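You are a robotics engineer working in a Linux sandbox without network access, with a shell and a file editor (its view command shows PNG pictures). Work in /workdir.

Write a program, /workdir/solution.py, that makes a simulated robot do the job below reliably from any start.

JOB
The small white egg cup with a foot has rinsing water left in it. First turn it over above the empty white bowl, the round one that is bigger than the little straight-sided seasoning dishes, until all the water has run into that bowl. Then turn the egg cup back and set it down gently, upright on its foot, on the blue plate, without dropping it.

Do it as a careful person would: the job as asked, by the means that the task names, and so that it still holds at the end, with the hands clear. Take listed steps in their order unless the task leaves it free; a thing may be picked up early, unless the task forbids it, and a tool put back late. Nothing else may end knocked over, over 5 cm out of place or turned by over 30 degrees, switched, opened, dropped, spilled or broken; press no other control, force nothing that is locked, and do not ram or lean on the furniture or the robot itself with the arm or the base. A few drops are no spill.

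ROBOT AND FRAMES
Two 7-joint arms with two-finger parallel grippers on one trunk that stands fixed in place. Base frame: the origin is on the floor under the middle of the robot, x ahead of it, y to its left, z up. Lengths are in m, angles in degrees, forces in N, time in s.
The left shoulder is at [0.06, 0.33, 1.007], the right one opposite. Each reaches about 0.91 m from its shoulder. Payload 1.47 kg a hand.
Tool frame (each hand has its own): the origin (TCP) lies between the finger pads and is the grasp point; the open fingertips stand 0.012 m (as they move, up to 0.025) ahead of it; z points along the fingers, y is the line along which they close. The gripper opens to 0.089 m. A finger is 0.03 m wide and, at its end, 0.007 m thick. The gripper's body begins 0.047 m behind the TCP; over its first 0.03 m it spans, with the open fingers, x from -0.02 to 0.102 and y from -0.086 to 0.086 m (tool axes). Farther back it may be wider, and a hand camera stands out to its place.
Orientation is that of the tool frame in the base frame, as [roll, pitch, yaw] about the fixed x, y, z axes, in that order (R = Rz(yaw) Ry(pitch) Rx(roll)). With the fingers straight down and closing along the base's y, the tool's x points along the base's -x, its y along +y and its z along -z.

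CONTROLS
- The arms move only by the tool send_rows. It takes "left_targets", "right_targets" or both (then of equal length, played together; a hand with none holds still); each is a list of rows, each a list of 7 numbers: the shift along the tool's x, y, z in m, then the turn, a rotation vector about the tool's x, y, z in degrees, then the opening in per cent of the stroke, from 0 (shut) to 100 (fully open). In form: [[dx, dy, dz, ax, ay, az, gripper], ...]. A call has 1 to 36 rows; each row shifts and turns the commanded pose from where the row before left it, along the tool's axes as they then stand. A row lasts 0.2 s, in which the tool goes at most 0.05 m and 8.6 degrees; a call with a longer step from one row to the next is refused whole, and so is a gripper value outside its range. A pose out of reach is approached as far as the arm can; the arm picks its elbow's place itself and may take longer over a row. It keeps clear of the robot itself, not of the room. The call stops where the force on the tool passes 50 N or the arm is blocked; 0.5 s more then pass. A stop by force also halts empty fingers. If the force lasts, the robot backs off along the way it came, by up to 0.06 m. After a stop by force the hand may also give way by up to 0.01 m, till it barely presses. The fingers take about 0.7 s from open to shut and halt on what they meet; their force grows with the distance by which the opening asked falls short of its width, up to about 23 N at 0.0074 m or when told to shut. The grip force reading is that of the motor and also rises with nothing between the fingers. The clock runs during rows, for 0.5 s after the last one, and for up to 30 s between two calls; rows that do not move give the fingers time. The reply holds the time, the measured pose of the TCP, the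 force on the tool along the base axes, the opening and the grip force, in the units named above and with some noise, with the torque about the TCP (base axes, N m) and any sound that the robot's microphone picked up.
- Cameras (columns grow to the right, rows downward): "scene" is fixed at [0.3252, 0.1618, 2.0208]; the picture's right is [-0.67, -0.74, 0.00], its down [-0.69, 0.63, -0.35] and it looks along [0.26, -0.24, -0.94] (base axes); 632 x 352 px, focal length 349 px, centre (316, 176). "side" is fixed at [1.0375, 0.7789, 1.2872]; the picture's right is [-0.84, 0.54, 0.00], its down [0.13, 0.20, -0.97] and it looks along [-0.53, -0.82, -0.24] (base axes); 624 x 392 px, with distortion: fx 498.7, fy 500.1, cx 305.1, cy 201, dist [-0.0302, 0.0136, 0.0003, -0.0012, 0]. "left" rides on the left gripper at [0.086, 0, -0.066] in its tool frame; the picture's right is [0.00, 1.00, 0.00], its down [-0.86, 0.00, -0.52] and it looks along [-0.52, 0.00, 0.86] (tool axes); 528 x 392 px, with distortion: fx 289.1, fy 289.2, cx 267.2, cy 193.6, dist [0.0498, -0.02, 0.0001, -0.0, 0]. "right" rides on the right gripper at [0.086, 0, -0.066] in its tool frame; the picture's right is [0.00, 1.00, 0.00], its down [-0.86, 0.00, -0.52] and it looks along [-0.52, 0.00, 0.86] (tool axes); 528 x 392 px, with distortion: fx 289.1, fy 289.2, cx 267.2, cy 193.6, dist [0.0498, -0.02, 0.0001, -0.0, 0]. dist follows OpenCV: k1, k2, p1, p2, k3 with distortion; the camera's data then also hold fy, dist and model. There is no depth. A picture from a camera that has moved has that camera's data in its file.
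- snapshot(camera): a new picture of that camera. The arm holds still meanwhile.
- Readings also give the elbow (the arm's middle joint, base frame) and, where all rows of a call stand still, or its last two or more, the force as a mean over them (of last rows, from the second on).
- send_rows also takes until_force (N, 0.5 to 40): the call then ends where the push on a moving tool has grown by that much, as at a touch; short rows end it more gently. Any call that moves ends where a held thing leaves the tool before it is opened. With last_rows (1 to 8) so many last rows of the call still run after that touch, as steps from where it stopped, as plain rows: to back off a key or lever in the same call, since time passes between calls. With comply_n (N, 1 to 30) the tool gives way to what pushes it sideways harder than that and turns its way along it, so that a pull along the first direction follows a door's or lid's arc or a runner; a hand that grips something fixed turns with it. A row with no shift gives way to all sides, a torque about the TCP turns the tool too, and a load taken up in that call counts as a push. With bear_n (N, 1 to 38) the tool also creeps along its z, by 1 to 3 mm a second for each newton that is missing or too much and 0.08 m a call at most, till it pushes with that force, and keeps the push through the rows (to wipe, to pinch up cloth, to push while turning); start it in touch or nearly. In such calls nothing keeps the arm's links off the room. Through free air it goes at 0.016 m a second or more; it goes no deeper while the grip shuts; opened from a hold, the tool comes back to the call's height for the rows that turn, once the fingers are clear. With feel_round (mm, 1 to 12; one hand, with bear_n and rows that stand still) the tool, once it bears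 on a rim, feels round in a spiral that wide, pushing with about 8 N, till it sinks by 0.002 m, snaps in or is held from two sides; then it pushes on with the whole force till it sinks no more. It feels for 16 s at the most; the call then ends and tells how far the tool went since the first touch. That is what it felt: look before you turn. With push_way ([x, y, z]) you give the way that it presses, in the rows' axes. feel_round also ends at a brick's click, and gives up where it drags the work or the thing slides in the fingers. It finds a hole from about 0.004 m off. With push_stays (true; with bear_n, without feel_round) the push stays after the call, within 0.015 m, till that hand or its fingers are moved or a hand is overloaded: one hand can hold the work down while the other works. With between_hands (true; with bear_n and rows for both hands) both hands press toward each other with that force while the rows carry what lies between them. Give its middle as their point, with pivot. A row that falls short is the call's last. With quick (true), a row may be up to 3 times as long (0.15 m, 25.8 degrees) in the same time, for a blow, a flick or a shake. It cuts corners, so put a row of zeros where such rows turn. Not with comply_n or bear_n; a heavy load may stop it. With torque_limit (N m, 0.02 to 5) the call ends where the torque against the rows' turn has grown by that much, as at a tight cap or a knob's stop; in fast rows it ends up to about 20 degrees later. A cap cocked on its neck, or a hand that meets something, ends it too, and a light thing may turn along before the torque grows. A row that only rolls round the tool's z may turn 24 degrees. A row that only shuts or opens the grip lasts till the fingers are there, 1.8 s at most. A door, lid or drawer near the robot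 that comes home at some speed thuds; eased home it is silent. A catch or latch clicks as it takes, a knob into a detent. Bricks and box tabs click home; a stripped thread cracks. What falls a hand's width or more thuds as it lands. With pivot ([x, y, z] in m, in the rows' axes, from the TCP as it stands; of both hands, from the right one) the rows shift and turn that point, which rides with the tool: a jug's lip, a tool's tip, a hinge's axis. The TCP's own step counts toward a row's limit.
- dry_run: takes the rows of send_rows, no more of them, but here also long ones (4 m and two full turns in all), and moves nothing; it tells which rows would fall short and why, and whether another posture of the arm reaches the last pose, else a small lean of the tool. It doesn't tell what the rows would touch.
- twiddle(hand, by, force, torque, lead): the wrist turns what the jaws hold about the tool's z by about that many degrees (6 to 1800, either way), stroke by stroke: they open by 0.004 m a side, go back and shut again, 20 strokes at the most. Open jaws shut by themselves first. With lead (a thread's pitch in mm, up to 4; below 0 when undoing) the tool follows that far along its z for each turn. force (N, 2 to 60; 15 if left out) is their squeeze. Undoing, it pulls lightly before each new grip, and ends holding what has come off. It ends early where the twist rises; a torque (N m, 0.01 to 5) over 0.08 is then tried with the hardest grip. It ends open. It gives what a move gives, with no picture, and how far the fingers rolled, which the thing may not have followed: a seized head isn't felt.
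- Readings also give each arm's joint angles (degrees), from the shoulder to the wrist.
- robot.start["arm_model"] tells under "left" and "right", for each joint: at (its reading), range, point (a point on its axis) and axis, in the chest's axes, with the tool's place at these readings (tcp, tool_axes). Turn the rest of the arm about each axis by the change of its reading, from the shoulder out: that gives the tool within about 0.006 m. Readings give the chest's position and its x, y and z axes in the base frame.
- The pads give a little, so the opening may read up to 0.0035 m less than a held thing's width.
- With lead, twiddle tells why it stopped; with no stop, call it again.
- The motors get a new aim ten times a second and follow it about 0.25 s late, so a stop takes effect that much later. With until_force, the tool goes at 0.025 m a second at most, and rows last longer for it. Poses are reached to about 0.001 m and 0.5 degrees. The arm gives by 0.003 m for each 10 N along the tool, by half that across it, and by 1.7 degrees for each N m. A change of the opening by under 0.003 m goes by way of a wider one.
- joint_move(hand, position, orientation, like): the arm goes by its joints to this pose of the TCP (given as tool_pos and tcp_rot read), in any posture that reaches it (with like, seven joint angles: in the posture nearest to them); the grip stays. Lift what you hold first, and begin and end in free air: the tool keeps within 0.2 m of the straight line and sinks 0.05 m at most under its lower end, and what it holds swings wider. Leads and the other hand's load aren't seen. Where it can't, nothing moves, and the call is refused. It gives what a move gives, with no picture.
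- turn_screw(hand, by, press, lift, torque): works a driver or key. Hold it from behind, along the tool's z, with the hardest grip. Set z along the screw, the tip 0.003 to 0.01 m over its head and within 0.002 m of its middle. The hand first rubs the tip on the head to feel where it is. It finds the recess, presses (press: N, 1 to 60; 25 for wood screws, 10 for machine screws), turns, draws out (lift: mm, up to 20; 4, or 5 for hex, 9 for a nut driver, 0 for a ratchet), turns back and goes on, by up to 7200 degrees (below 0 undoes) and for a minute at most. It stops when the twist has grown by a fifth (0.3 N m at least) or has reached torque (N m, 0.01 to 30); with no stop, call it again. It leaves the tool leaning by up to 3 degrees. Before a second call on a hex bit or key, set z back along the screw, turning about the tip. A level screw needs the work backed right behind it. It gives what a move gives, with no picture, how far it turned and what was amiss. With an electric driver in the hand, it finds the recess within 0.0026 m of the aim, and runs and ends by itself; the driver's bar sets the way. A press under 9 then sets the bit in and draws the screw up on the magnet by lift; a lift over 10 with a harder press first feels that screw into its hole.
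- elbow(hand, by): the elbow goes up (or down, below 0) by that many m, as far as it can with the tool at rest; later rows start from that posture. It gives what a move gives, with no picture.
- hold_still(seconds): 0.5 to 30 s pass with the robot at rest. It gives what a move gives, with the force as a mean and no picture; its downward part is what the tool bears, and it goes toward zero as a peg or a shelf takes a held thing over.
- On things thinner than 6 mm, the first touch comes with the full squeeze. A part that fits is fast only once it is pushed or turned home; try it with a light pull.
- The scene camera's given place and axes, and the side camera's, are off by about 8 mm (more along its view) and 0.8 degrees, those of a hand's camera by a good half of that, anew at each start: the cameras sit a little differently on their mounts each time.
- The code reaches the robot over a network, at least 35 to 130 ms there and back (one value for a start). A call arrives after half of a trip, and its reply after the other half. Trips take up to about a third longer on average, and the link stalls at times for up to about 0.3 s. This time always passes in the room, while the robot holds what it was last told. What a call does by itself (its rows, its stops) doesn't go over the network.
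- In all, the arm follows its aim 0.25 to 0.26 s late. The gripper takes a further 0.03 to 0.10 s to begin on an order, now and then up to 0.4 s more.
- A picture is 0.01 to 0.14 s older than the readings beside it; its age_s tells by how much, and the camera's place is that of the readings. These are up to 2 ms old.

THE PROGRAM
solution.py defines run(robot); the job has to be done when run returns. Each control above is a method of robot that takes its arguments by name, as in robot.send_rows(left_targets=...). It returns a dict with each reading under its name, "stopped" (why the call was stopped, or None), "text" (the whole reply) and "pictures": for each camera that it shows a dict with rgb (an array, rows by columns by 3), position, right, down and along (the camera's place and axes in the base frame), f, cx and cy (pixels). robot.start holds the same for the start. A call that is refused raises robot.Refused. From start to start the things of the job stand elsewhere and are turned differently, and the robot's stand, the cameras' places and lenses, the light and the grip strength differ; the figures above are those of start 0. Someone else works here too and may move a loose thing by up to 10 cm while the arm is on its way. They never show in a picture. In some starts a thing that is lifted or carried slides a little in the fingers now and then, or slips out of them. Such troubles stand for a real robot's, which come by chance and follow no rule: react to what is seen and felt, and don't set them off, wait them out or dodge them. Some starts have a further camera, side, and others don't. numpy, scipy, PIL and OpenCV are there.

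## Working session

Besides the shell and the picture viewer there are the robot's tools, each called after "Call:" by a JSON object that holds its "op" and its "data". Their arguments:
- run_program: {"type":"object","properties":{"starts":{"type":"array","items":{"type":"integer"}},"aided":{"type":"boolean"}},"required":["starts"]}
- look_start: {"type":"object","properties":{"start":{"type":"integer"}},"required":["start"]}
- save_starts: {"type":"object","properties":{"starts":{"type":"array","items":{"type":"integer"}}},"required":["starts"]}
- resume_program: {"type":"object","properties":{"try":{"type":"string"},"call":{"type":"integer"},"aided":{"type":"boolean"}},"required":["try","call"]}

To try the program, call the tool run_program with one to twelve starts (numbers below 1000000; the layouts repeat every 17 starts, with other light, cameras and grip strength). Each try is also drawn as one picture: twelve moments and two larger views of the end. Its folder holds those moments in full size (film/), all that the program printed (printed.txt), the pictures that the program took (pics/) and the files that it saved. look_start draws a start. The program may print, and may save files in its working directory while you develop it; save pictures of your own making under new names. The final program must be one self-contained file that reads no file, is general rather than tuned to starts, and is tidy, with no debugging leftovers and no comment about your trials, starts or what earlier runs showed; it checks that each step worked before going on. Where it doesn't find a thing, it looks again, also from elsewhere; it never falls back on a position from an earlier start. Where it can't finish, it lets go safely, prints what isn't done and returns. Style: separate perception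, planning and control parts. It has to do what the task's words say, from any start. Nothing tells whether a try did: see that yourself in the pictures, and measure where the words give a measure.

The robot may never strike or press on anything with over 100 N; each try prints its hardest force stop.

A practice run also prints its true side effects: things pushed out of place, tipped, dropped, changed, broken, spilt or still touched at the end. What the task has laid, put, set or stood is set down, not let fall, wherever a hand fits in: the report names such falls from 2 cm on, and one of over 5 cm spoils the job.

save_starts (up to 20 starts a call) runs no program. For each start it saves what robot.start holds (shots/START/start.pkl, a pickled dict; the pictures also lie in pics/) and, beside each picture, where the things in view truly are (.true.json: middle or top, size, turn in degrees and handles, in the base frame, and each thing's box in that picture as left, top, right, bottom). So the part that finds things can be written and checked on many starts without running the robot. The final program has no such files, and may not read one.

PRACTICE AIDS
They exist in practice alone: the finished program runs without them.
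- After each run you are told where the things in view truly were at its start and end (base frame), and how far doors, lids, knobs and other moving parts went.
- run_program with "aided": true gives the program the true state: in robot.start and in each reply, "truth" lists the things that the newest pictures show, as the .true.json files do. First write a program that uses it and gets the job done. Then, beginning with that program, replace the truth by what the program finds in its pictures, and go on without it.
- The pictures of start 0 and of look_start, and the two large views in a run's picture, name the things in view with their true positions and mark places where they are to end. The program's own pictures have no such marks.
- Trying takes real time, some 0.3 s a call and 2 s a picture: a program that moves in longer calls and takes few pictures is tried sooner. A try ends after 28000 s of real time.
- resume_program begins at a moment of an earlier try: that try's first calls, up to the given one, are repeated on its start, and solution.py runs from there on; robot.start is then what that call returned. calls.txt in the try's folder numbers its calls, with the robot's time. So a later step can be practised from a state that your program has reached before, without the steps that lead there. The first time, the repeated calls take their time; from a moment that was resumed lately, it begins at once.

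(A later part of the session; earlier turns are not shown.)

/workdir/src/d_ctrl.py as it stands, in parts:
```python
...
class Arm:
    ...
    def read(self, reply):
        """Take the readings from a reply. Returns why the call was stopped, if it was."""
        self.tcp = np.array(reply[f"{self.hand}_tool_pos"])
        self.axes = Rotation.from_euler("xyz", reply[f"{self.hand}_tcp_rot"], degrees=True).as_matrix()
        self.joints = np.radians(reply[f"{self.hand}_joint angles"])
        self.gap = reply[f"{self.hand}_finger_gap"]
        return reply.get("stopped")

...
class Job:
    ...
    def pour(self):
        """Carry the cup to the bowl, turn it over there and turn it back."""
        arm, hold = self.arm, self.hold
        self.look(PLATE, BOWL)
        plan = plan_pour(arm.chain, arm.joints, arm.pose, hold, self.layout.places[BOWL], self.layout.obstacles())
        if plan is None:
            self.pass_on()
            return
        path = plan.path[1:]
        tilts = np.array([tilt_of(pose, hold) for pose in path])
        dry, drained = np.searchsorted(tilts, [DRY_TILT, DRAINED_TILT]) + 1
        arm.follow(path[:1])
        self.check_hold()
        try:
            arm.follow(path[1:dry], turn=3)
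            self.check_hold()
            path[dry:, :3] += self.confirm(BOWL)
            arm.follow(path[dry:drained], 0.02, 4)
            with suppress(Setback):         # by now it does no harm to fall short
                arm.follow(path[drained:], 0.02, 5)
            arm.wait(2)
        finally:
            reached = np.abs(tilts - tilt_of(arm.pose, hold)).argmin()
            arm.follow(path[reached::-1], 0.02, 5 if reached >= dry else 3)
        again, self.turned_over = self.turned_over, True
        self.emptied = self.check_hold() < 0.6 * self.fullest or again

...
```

```bash
cd /workdir && cat src/b_perc.py
```

```text
# =============================================================================
# Perception
# =============================================================================

class View:
    """One picture with its camera, and a mask of the pixels that the robot leaves free."""

    def __init__(self, picture, shift=0.0, slack=0.012):
        self.slack = slack
        self.origin = np.asarray(picture["position"], float) + shift
        self.axes = np.array([picture["right"], picture["down"], picture["along"]], float)
        self.focal = np.array([picture["f"], picture.get("fy", picture["f"])])
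        self.centre = np.array([picture["cx"], picture["cy"]])
        self.dist = np.asarray(picture.get("dist", np.zeros(5)), float)
        rgb = cv2.GaussianBlur(picture["rgb"].astype(np.float32), (0, 0), 0.6)
        red, blue, top = rgb[..., 0], rgb[..., 2], rgb.max(axis=2)
        self.channels = {
            "grey": rgb.mean(axis=2),
            "blue": 200 * (blue - red) / (blue + red + 30),
            "lit": np.minimum(top, 110),
            "colour": (top - rgb.min(axis=2)) / (top + 20),
        }
        self.free = np.ones(top.shape, np.float32)
        self.free[[0, 1, -2, -1], :] = self.free[:, [0, 1, -2, -1]] = 0

    def project(self, points):
        local = (points - self.origin) @ self.axes.T
        flat = np.clip(local[..., :2] / np.maximum(local[..., 2:], 1e-3), -1.5, 1.5)
        x, y = flat[..., 0], flat[..., 1]
        k1, k2, p1, p2, k3 = self.dist
        r2 = x * x + y * y
        gain = 1 + r2 * (k1 + r2 * (k2 + r2 * k3))
        bent = np.stack([x * gain + 2 * p1 * x * y + p2 * (r2 + 2 * x * x),
                         y * gain + p1 * (r2 + 2 * y * y) + 2 * p2 * x * y], axis=-1)
        return self.centre + self.focal * np.where(r2[..., None] < 2, bent, flat)

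    def hide(self, parts):
        """Mask what these convex point clouds cover."""
        for part in parts:
            ahead = part[(part - self.origin) @ self.axes[2] > 0.03]
            if len(ahead) >= 3:
                hull = cv2.convexHull(self.project(ahead).round().astype(np.int32))
                cv2.fillConvexPoly(self.free, hull, 0)
                cv2.polylines(self.free, [hull], True, 0, 7)
        return self

    def error(self, point):
        """By about how much the camera misplaces a point."""
        return self.slack * np.linalg.norm(point - self.origin) + 0.001


def sample(image, pixels):
    """Values of an image at a two-dimensional array of pixel positions."""
    return cv2.remap(image, pixels.astype(np.float32), None, cv2.INTER_LINEAR)


# ---- search: where does a dish's rim show? ----------------------------------

CELL = 0.002
WORK_AREA = ((0.36, 1.06), (-0.80, 0.72))
ENOUGH = 0.12                       # evidence at which a dish counts as seen

# Where a dish was seen, and by about how much that may be off.
Sighting = namedtuple("Sighting", "place error")


def around(place, reach):
    return [(middle - reach, middle + reach) for middle in place[:2]]


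def plan_grid(area):
    return np.stack(np.meshgrid(*(np.arange(*span, CELL) for span in area), indexing="ij"), axis=-1)


def rim_evidence(view, dish, grid, floor):
    """For each cell, by how much more than clutter the view shows the dish's rim round it.

    The picture is laid onto the plane of the rim, where the rim is a circle of
    known size. Hidden parts of the circle count neither for nor against it.
    """
    level = np.full(grid.shape[:2] + (1,), floor + dish.height - 0.001)
    pixels = view.project(np.concatenate([grid, level], axis=-1))
    free = cv2.erode(sample(view.free, pixels), np.ones((3, 3)))
    blur, noise = (1.5, 2.5) if dish is PLATE else (0.85, 1.5)
    plan = cv2.GaussianBlur(sample(view.channels[dish.channel], pixels), (0, 0), blur)
    x, y, xx, yy, xy = (cv2.Sobel(plan, -1, *order) / 4
                        for order in ((0, 1), (1, 0), (0, 2), (2, 0), (1, 1)))
    per_bend = free / np.sqrt(xx ** 2 + yy ** 2 + 2 * xy ** 2 + noise ** 2)
    per_slope = free / (x ** 2 + y ** 2 + (4 * noise) ** 2)

    half = int(1.05 * dish.radius / CELL) + 3
    dx, dy = np.mgrid[-half:half + 1, -half:half + 1] * CELL
    radius, angle = np.hypot(dx, dy), np.arctan2(dy, dx)
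    cos, sin = np.cos(angle), np.sin(angle)

    def gather(image, kernel):
        return cv2.filter2D(image.astype(np.float32), -1, kernel.astype(np.float32),
                            borderType=cv2.BORDER_CONSTANT)

    def ring(size):
        weights = np.exp(-0.5 * ((radius - size) / 0.0007) ** 2)
        return weights / weights.sum()

    scores = []
    for scale in (1.0,) if dish is CUP else (0.975, 1.0, 1.025):
        crest, edge = ring(scale * dish.crest), ring(scale * dish.radius)
        ridge = -(gather(xx * per_bend, crest * cos ** 2) + gather(yy * per_bend, crest * sin ** 2)
                  + gather(xy * per_bend, 2 * crest * cos * sin))
        border = (gather((x * x - y * y) * per_slope, edge * (cos ** 2 - sin ** 2))
                  + gather(2 * x * y * per_slope, 2 * edge * cos * sin))
        scores.append(0.8 * ridge + 0.2 * border)
    score = np.max(scores, axis=0)
    if dish is not PLATE:
        disc = radius < 0.8 * dish.radius
        coloured = (sample(view.channels["colour"], pixels) > 0.33) * free
        score *= np.clip(1 - 2 * gather(coloured, disc / disc.sum()), 0, 1)
    return score - dish.clutter * gather(free, ring(dish.crest))


def search(views, dish, area, floor=COUNTER, taken=()):
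    """The Sighting of the dish in the area on which the views best agree, or None.

    taken lists (dish, place) of other things, inside which it cannot stand.
    """
    grid = plan_grid([(low - dish.radius, high + dish.radius) for low, high in area])
    middle = np.array([*grid.mean(axis=(0, 1)), floor])
    maps = [rim_evidence(view, dish, grid, floor) for view in views]
    errors = [view.error(middle) for view in views]
    total = np.zeros(grid.shape[:2])
    for evidence, error in zip(maps, errors):
        size = 2 * int(2.5 * error / CELL) + 1
        near = cv2.dilate(evidence, cv2.getStructuringElement(cv2.MORPH_ELLIPSE, (size, size)))
        total += np.maximum(near, -0.1)
    for other, place in taken:
        total[np.linalg.norm(grid - place[:2], axis=-1) < other.radius] = -1
    if total.max() < ENOUGH:
        return None
    best = grid[np.unravel_index(total.argmax(), total.shape)]

    votes, weights = [(*best, max(errors))], [1e-9]
    for evidence, error in zip(maps, errors):
        near = np.where(np.linalg.norm(grid - best, axis=-1) < 2.5 * error + 2 * CELL, evidence, 0)
        peak = np.maximum(near - 0.8 * near.max(), 0)
        if near.max() > 0:
            votes.append((*np.tensordot(peak, grid, 2) / peak.sum(), error))
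            weights.append((near.max() / error) ** 2)
    x, y, error = np.average(votes, axis=0, weights=weights)
    return Sighting(np.array([x, y, floor]), error)


class Layout:
    """Where the three dishes stand, as last seen."""

    def __init__(self):
        self.places, self.errors = {}, {}

    def obstacles(self):
        return [(dish, place) for dish, place in self.places.items() if dish is not CUP]

    def on_plate(self, place):
        return PLATE in self.places and apart(place, self.places[PLATE]) < PLATE_FLAT

    def expect(self, dish, place):
        """Note where a dish should now be, until it is seen again."""
        self.places[dish], self.errors[dish] = place, np.inf

    def update(self, views, dish, anywhere=False):
        """Search the views near the dish's last place, or anywhere. Returns whether it was seen.

        A rough sighting that agrees with a much finer one leaves the finer one standing.
        """
        last = self.places.get(dish)
        area = WORK_AREA if anywhere or last is None else around(last, 0.13)
        taken = [(other, place) for other, place in self.obstacles()
                 if (other is BOWL if dish is CUP else other is not dish)]
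        seen = search(views, dish, area, taken=taken)
        if seen and dish is CUP and self.on_plate(seen.place):
            seen = search(views, dish, around(seen.place, 0.02), COUNTER + PLATE_FLOOR)
        if seen and (last is None or seen.error < 1.5 * self.errors[dish]
                     or apart(seen.place, last) > 2.5 * seen.error):
            self.places[dish], self.errors[dish] = seen
        return seen is not None

    def offset_of(self, view):
        """The shift of a fixed camera that makes it agree with the known places."""
        pairs = [(place, search([view], dish, around(place, 0.04))) for dish, place in self.places.items()]
        offsets = [place - seen.place for place, seen in pairs if seen]
        return np.mean(offsets, axis=0) if offsets else np.zeros(3)


# ---- fit: where exactly does a known outline lie? ---------------------------

def fit_outline(view, channel, outline, sign, guess, spread, reaches):
    """Move an outline onto the picture's edges.

    outline(values) gives short strokes in space, as pairs of points. sign is 1
    where the channel rises to the strokes' left and 0 where it may also fall.
    Edges are sought within each of the reaches (pixels) in turn. Returns the
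    values and the share of the strokes that lie on an edge.
    """
    guess, spread = np.array(guess, float), np.array(spread, float)
    values = guess.copy()
    for reach in reaches:
        strokes = view.project(outline(values))
        middle = strokes.mean(axis=1)
        along = unit(strokes[:, 1] - strokes[:, 0])
        across = along[:, ::-1] * [1, -1]
        offsets = np.arange(-reach, reach + 0.1, 0.25)
        lines = middle[:, None] + offsets[:, None] * across[:, None]
        rise = sum(side * sample(view.channels[channel], lines + (0.75 * side * across + slide * along)[:, None])
                   for side in (1, -1) for slide in (-1.5, 0, 1.5)) / 3
        rise = (rise if sign else np.abs(rise)) * sample(view.free, lines)
        best = (np.sqrt(np.maximum(rise, 0)) * np.exp(-0.5 * (offsets / reach) ** 2)).argmax(axis=1)
        miss, strength = offsets[best], np.maximum(rise[np.arange(len(best)), best], 0)
        slopes = np.stack([np.sum((view.project(outline(values + 0.01 * step)).mean(axis=1) - middle)
                                  * across, axis=1) / 0.01 for step in np.diag(spread)], axis=1)
        change = np.zeros(len(values))
        for _ in range(6):
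            weights = strength / (strength + 4) / (1 + ((miss - slopes @ change) / (0.25 * reach)) ** 2)
            change = np.linalg.solve(slopes.T @ (weights[:, None] * slopes) + np.eye(len(values)),
                                     slopes.T @ (weights * miss) + (guess - values) / spread)
        values = values + change * spread
    return values, float(np.mean((np.abs(miss - slopes @ change) < 1.2) & (strength > 2.5)))


def open_finger_outline():
    """Strokes along the borders of the open fingers that the hand's camera sees."""
    borders = (((0.0155, 0.0515, 0.0010), (0.0155, 0.0515, 0.0100), 6),
               ((0.0155, 0.0505, 0.0117), (0.0155, 0.0470, 0.0117), 4),
               ((0.0110, 0.0445, 0.0115), (-0.0110, 0.0445, 0.0115), 8),
               ((-0.0140, 0.0445, 0.0070), (-0.0140, 0.0445, -0.0130), 8))
    points = [np.linspace(start, end, count + 1) for start, end, count in borders]
    strokes = np.concatenate([np.stack([p[:-1], p[1:]], axis=1) for p in points])
    return np.concatenate([strokes[:, ::-1], strokes * [1, -1, 1]])


def mount_error(view, tcp, axes):
    """How far a hand's camera sits from its given place (tool axes), told by the open fingers."""
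    strokes = open_finger_outline()
    return fit_outline(view, "lit", lambda error: tcp + (strokes - error) @ axes.T, 1,
                       np.zeros(3), np.full(3, 0.005), (40, 30, 16, 8, 4, 3))


def rim_points(hold, count):
    """Points round the outside of the held cup's rim, in the tool frame."""
    return hold.foot + (CUP.height - 0.0018) * hold.axis + (CUP.radius - 0.0002) * spokes(hold.axis, count)


def rings(view, rims, scales):
    """Log brightness along outlines (rows of pixels), shrunk or grown about their middles."""
    light = np.log(view.channels["grey"] + 10)
    middles = rims.mean(axis=1, keepdims=True)
    return np.array([sample(light, middles + scale * (rims - middles)) for scale in scales])


def held_shift(view, tcp, axes, hold):
    """How far the cup between the fingers lies from this hold (tool axes), and the fit's support."""
    along, across = np.arange(-0.024, 0.024, 0.0012), np.arange(-0.0072, 0.0073, 0.0012)
    shifts = np.array(list(product(along, across, along)))
    rims = view.project(tcp + (rim_points(hold, 36) + shifts[:, None]) @ axes.T)
    wall, crest, outside = rings(view, rims, (0.84, 0.955, 1.035))
    border, ridge = np.maximum(crest - outside, 0), crest - wall
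    match = border / (border + 0.15) * (1 + ridge / (np.abs(ridge) + 0.08)) * sample(view.free, rims)
    score = match.mean(axis=1) * (1 - 3 * np.linalg.norm(shifts, axis=1))
    points = rim_points(hold, 72)
    strokes = np.stack([points, np.roll(points, -1, axis=0)], axis=1)
    return fit_outline(view, "grey", lambda shift: tcp + (strokes + shift) @ axes.T, 0,
                       shifts[score.argmax()], np.full(3, 0.002), (3, 3, 2.5))


def waterline(view, tcp, axes, hold):
    """How sharp a line runs round the inside of the held cup; a drained one is shaded softly."""
    rim = view.project(tcp + rim_points(hold, 72) @ axes.T)
    inside = rings(view, rim[None], np.linspace(0.40, 0.84, 17))
    return float(np.median(np.abs(np.diff(inside, 2, axis=0)).max(axis=0)))
```

```bash
cd /workdir && cat dev/build.py; echo ----; cat dev/t_swiv.py; echo ----; cat dev/t_rand.py; echo ----; cat dev/hook.py; echo ---; cat dev/summ.py; echo ---; cat dev/lib.py; nproc; ls runs | tail -20
```

```text
import sys,glob
parts=sorted(glob.glob('/workdir/src/[a-y]_*.py'))
txt=''.join(open(p).read() for p in parts)
open('/workdir/dev/core.py','w').write(txt)
if len(sys.argv)>1:
    extra=''.join(open('/workdir/dev/'+a).read() for a in sys.argv[1:] if a!='final')
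    open('/workdir/solution.py','w').write(txt+extra)
----
from core import *
import core,lib,sys,time
np.set_printoptions(precision=2,suppress=True,linewidth=200)
def posture(self,pose):
    bearing=self.bearing(pose[:3]);sg=np.sign(self.directions[0,2])
    joints=np.radians([bearing*sg,25,0,110,0,-20,0]);ahead=np.r_[pose[:3],bearing,pose[4:]]
    r=self.follow(joints,ahead,25)
    if not r: return None
    joints=r[0]
    # swing the elbow round the shoulder-wrist line
    for _ in range(abs(SW)//5):
        tcp,axes,P,D=self.frames(joints);J=np.vstack([np.cross(D,tcp-P).T,D.T]);n=np.linalg.svd(J)[2][-1]
        v=sum(n[i]*np.cross(D[i],P[3]-P[i]) for i in range(3));ax=unit(P[5]-P[1]);rad=P[3]-P[1];rad-=ax*(ax@rad)
        rate=v@np.cross(ax,rad)/(rad@rad)
        r=self.follow(joints+np.clip(n*np.radians(5)*np.sign(SW)/rate,-.5,.5),ahead,25)
        if not r: return None
        joints=r[0]
    for step in np.linspace(ahead,pose,6):
        r=self.follow(joints,step,25)
        if r: joints=r[0]
    return joints if r else None
Chain.posture=posture
def stats(c,j,path):
    s=[];el=[];rate=[]
    for p in resample(path,.025,7):
        k,m=c.follow(j,p);rate.append(np.degrees(np.abs(k-j).max()));j=k;s.append(m);el.append(c.frames(j)[2][3])
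    el=np.array(el);return f'sig {min(s):.3f} rate {max(rate):3.0f} elb y {el[:,1].min():.2f}..{el[:,1].max():.2f} z {el[:,2].min():.2f}'
for i in map(int,sys.argv[1:]):
    s=lib.load(i);T=lib.truth(i);P={d:np.array([*T[n][:2],.9]) for d,n in((CUP,'egg cup'),(BOWL,'dip bowl'),(PLATE,'dinner plate'))}
    D=[(BOWL,P[BOWL]),(PLATE,P[PLATE])];c=Chain(s,'right')
    for SW in(0,30,60,-30,-60):
        p=plan_pick(c,P[CUP],D,YAW_OFFSETS)
        if not p: print(i,SW,'nopick');continue
        hold=hold_at(p.path[-1][4]);q=plan_pour(c,p.joints,p.path[-1],hold,P[BOWL],D)
        if not q: print(i,SW,'nopour');continue
        d=plan_set_down(c,q.joints,q.path[1],hold,plate_spots(c,P[PLATE]),D)
        print(f'{i:2} sw{SW:4} pick y{p.path[0][3]:4.0f} {p.cost:4.1f} pour y{q.path[1][3]:4.0f} side {np.sign(q.path[5][5]):2.0f} {q.cost:4.1f} tilt {tilt_of(q.path[-1],hold):.0f}',stats(c,p.joints,q.path),'down',d and round(d.cost,1))
----
from core import *
import lib,sys,time
np.set_printoptions(precision=2,suppress=True,linewidth=200)
rng=np.random.default_rng(int(sys.argv[1]));C={}
for k in range(int(sys.argv[2])):
    i=rng.integers(17);s=lib.load(i);T=lib.truth(i)
    P={d:np.array([*T[n][:2],.9]) for d,n in((CUP,'egg cup'),(BOWL,'dip bowl'),(PLATE,'dinner plate'))}
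    while True:
        Q={d:p+heading(rng.uniform(0,360))*rng.uniform(0,.1)*(1 if d is CUP or rng.random()<.6 else 0) for d,p in P.items()}
        if all(apart(Q[a],Q[b])>a.radius+b.radius+.01 for a,b in combinations(Q,2)) and min(q[0]-d.radius*.7 for d,q in Q.items())>.5: break
    L=Layout();L.places=Q;chains={h:Chain(s,h) for h in HANDS};t0=time.time()
    h,p=choose_arm(chains,Q[CUP],L,False)
    kind='nopick' if p is None else ['direct','noplate','nopour'][int(p.cost//100)]
    if kind in('noplate','nopour'):
        em=kind=='noplate';pl=[(choose_arm(chains,sp,L,em)[1],sp) for sp in counter_spots(L)]
        sp=[(q.cost,x) for q,x in pl if q and q.cost<(100 if em else 200)]
        ok=plan_set_down(chains[h],p.joints,p.path[-1],hold_at(p.path[-1][4]),sp,L.obstacles())
        kind+='-relay' if ok else '-FAIL'
    C[kind]=C.get(kind,0)+1
    if kind not in('direct','noplate-relay') or p.path[0][4]>31: print(i,kind,h,*[q[:2] for q in Q.values()],p and p.path[0][3:5],p and round(p.cost),f'{time.time()-t0:.0f}s')
print(C)
----


# ---- practice-only logging hook ----
import pickle as _pickle
np.set_printoptions(precision=1, suppress=True, linewidth=200)
_NAMES = {"egg cup": "egg cup", "bowl": "dip bowl", "plate": "dinner plate"}
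_lines = []
_print = print


def print(*a):
    _lines.append(" ".join(str(x) for x in a))
    if _lines[-1].startswith(("Setback", "Done", "Not")):
        _print(*a)


class _Proxy:
    def __init__(self, robot):
        self._robot, self.start, self.Refused = robot, robot.start, robot.Refused
        self.n, self.log, self.truth, self.job, self.t = 0, [], {}, None, 0
        self._see(robot.start, "start")

    def _see(self, reply, name):
        for t in reply.get("truth") or []:
            if t["name"] not in _NAMES.values():
                continue
            old = self.truth.get(t["name"])
            c = np.array(t["centre"])
            held = self.job and self.job.hold and t["name"] == "egg cup"
            if old is not None and not held and np.linalg.norm(c - old["centre"]) > 0.004:
                print(f"   TRUTH call {self.n} {name}: {t['name']} {np.array(old['centre'])*1e3} -> {c*1e3} tilt {t.get('tilt')}"
                      f" tcp {self.job.arm.tcp*1e3 if self.job.arm else None}")
            self.truth[t["name"]] = t

    def __getattr__(self, name):
        def call(**kw):
            reply = getattr(self._robot, name)(**kw)
            self.n += 1
            self.t = reply.get("time_s", self.t)
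            self._see(reply, name)
            odd = {k: v for k, v in reply.items() if "reach" in k or "heard" in k or (k == "stopped" and v and "as was asked" not in v)}
            if odd:
                print(f"   call {self.n} {name} t={self.t}: {odd}")
            job = self.job
            if name == "snapshot":
                self.log.append(dict(n=self.n, cam=kw["camera"], pic=dict(reply["pictures"][kw["camera"]]), truth=dict(self.truth),
                                     hand=job.arm and job.arm.hand, hold=job.hold and tuple(job.hold),
                                     places={d.name: p for d, p in job.layout.places.items()}, mounts=dict(job.cameras.errors),
                                     arms={h: dict(tcp=a.tcp, axes=a.axes, joints=a.joints, gap=a.gap) for h, a in job.arms.items()}))
            return reply
        return call


_P = None


def _head(what):
    return f"{_P.n:3} {_P.t:5.1f} {what}"


_update = Layout.update


def _update2(self, views, dish, anywhere=False):
    ok = _update(self, views, dish, anywhere)
    t = _P.truth.get(_NAMES[dish.name])
    if ok:
        place = self.places[dish]
        print(_head("look"), f"{dish.name:8} ev {self.errors[dish]*1e3:.1f}", ((place - t["centre"])[:2] if t else place) * 1e3)
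    else:
        print(_head("UNSEEN"), dish.name, anywhere)
    return ok


Layout.update = _update2
_into = Job.look_into_cup


def _into2(self, hold):
    seen, line = _into(self, hold)
    arm, t = self.arm, _P.truth.get("egg cup")
    out = f"gap {arm.gap*1e3:.1f} line {line:.2f} " + (f"mid {(seen.foot + 0.031 * seen.axis) * 1e3}" if seen else "UNSEEN")
    if t:
        out += f" | true mid {arm.axes.T @ (np.array(t['centre']) - arm.tcp)*1e3} tilt {t.get('tilt')} nominal {tilt_of(arm.pose, hold):.1f}"
    print(_head("hold" if self.hold else "open"), out)
    return seen, line


Job.look_into_cup = _into2
_touch = Arm.touch_down


def _touch2(self, pose):
    met = _touch(self, pose)
    print(_head("touch"), met, (self.tcp - pose[:3]) * 1e3)
    return met


Arm.touch_down = _touch2
_init = Job.__init__


def _init2(self, robot):
    robot.job = None
    _init(self, robot)
    robot.job = self


Job.__init__ = _init2
_run = run


def run(robot):
    global _P
    proxy = _P = _Proxy(robot)
    try:
        _run(proxy)
    finally:
        print("hand", proxy.job.arm and proxy.job.arm.hand, "mounts", {k: v * 1e3 for k, v in proxy.job.cameras.errors.items()}, "t", proxy.t)
        open("notes.txt", "w").write("\n".join(_lines) + "\n")
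        start = {k: v for k, v in robot.start.items()}
        _pickle.dump((start, proxy.log), open("log.pkl", "wb"))
---
import sys,glob,re,numpy as np
for r in sorted(glob.glob(f'/workdir/runs/{sys.argv[1]}*')):
    try: L=open(r+'/notes.txt').read().splitlines()
    except FileNotFoundError: continue
    M=[];D=[]
    for l in L:
        m=re.search(r'hold.*true mid \[(.*?)\] tilt (\d+) nominal ([\d.]+)',l)
        if m: M.append([float(x) for x in m.group(1).split()]);D.append(abs(float(m.group(2))-float(m.group(3))))
    S=np.array([[float(x) for x in m.group(1).split()] for m in (re.search(r'hold gap \S+ line \S+ mid \[(.*?)\]',l) for l in L) if m] or [[0,0,0]])
    ev=[l[:170] for l in L if re.search('TRUTH|Setback|Not|heard|reach|UNSEEN egg|UNSEEN$|UNSEEN \\||stopped',l)]
    E={}
    for l in L:
        m=re.search(r'look (egg cup|bowl|plate) +ev (-?[\d.]+) \[(.*?)\]',l)
        if m: E.setdefault(m.group(1),[]).append((float(m.group(2)),np.hypot(*[float(x) for x in m.group(3).split()][:2])))
    print(r.split('/')[-1],'seen',np.abs(S-[-15.6,0,9]).max(0).round(1),'slide',np.ptp(M,axis=0).round(1) if M else None,'dtilt',round(max(D),1) if D else None,' '.join(f'{k[:3]} err<={max(d for _,d in v):.0f}' for k,v in E.items() if M),*['\n    '+e for e in ev])
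---
import pickle,json,numpy as np,cv2
from scipy.spatial.transform import Rotation as Rot
def load(i): return pickle.load(open(f'/workdir/shots/{i}/start.pkl','rb'))
def truth(i):
    t={}
    for c in ['scene','side','left','right']:
        try:
            for th in json.load(open(f'/workdir/shots/{i}/pics/000_{c}.true.json'))['things']: t[th['name']]=np.array(th['centre'])
        except FileNotFoundError: pass
    return t
def proj(p,P):
    P=np.asarray(P,float)-np.asarray(p['position'])
    z=P@np.asarray(p['along']);x=P@np.asarray(p['right'])/z;y=P@np.asarray(p['down'])/z
    k1,k2,p1,p2,k3=p.get('dist',np.zeros(5));r=x*x+y*y;g=1+k1*r+k2*r*r+k3*r**3
    return np.stack([p['cx']+p['f']*(x*g+2*p1*x*y+p2*(r+2*x*x)),p['cy']+p.get('fy',p['f'])*(y*g+p1*(r+2*y*y)+2*p2*x*y)],-1)
def pose(s,h): return np.array(s[h+'_tool_pos']),Rot.from_euler('xyz',s[h+'_tcp_rot'],degrees=True).as_matrix()
2
017_start0
017_start11
017_start12
017_start13
017_start16
017_start236
017_start521
017_start9
018_start6
019_start6
020_start13
020_start236
020_start521
020_start9
021_start236
021_start521
021_start9
022_start236
022_start521
022_start9
```

```bash
cd /workdir && cp -r src src_backup_ctx3 && sed -i 's/arm.follow(path\[dry:drained\], 0.02, 4)/arm.follow(path[dry:drained], 0.02, 8.4)/' src/d_ctrl.py && python3 dev/build.py final && grep -n "dry:drained" solution.py && wc solution.py && python3 -c "import ast;ast.parse(open('solution.py').read())"
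```

```text
1003:            arm.follow(path[dry:drained], 0.02, 8.4)
 1127  6060 51081 solution.py
```

Call:
{"op": "run_program", "data": {"starts": [600,601,602]}}

```text
start 600: the program ran to its end; ended at 70 s after 52 calls; force stops 0; side effects: none; picture: runs/023_start600/film.png
truly, at the start (base frame, m): egg cup middle [0.801, -0.038, 0.931], turned -119.0 degrees; dip bowl middle [0.646, -0.289, 0.927], turned -22.0 degrees; dinner plate middle [0.71, 0.16, 0.912], turned -90.0 degrees
truly, at the end (base frame, m): egg cup middle [0.711, 0.161, 0.937], turned -117.0 degrees; dip bowl middle [0.646, -0.289, 0.927], turned -22.0 degrees; dinner plate middle [0.71, 0.16, 0.912], turned -90.0 degrees; kitchen scale tare button middle [0.884, 0.26, 0.919], slid to -0.0 (shut 0.0, open 0.002); roasted tomato middle [0.94, -0.048, 0.925], turned -20.0 degrees; spoon middle [0.94, 0.075, 0.909], turned -2.0 degrees; tongs middle [0.986, 0.185, 0.915], turned 2.0 degrees
truly, parts that move: kitchen scale tare button slides from 0 (shut) to 2 (open) mm: -0 at the start, -0 to -0 on the way, -0 at the end; top drawer slides from 0 (shut) to 475 (open) mm: 0 at the start, 0 to 0 on the way, 0 at the end
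Done: the egg cup is emptied into the bowl and stands on the plate.

start 601: the program ran to its end; ended at 71 s after 52 calls; force stops 0; side effects: none; picture: runs/023_start601/film.png
truly, at the start (base frame, m): egg cup middle [0.584, -0.214, 0.931], turned -103.0 degrees; dip bowl middle [0.729, -0.157, 0.927], turned 155.0 degrees; dinner plate middle [0.682, 0.304, 0.912], turned 82.0 degrees
truly, at the end (base frame, m): egg cup middle [0.68, 0.303, 0.937], turned -25.0 degrees; dip bowl middle [0.729, -0.157, 0.927], turned 155.0 degrees; dinner plate middle [0.682, 0.304, 0.912], turned 82.0 degrees; kitchen scale tare button middle [0.884, 0.31, 0.919], slid to -0.0 (shut 0.0, open 0.002)
truly, parts that move: top drawer slides from 0 (shut) to 475 (open) mm: 0 at the start, 0 to 0 on the way, 0 at the end; kitchen scale tare button slides from 0 (shut) to 2 (open) mm: -0 at the start, -0 to -0 on the way, -0 at the end
Done: the egg cup is emptied into the bowl and stands on the plate.

start 602: the program ran to its end; ended at 71 s after 52 calls; force stops 0; side effects: none; picture: runs/023_start602/film.png
truly, at the start (base frame, m): egg cup middle [0.563, -0.144, 0.931], turned 98.0 degrees; dip bowl middle [0.646, -0.403, 0.927], turned 162.0 degrees; dinner plate middle [0.601, 0.16, 0.912], turned -92.0 degrees
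truly, at the end (base frame, m): egg cup middle [0.602, 0.159, 0.937], turned 150.0 degrees; dip bowl middle [0.646, -0.403, 0.927], turned 162.0 degrees; dinner plate middle [0.601, 0.16, 0.912], turned -92.0 degrees; kitchen scale tare button middle [0.834, 0.31, 0.919], slid to -0.0 (shut 0.0, open 0.002)
truly, parts that move: top drawer slides from 0 (shut) to 475 (open) mm: 0 at the start, 0 to 0 on the way, 0 at the end; second drawer slides from 0 (shut) to 475 (open) mm: 0 at the start, 0 to 0 on the way, 0 at the end; kitchen scale tare button slides from 0 (shut) to 2 (open) mm: -0 at the start, -0 to -0 on the way, -0 at the end; left cupboard door turns from 0 (shut) to 108 (open) degrees: 0 at the start, 0 to 0 on the way, 0 at the end
Done: the egg cup is emptied into the bowl and stands on the plate.
```

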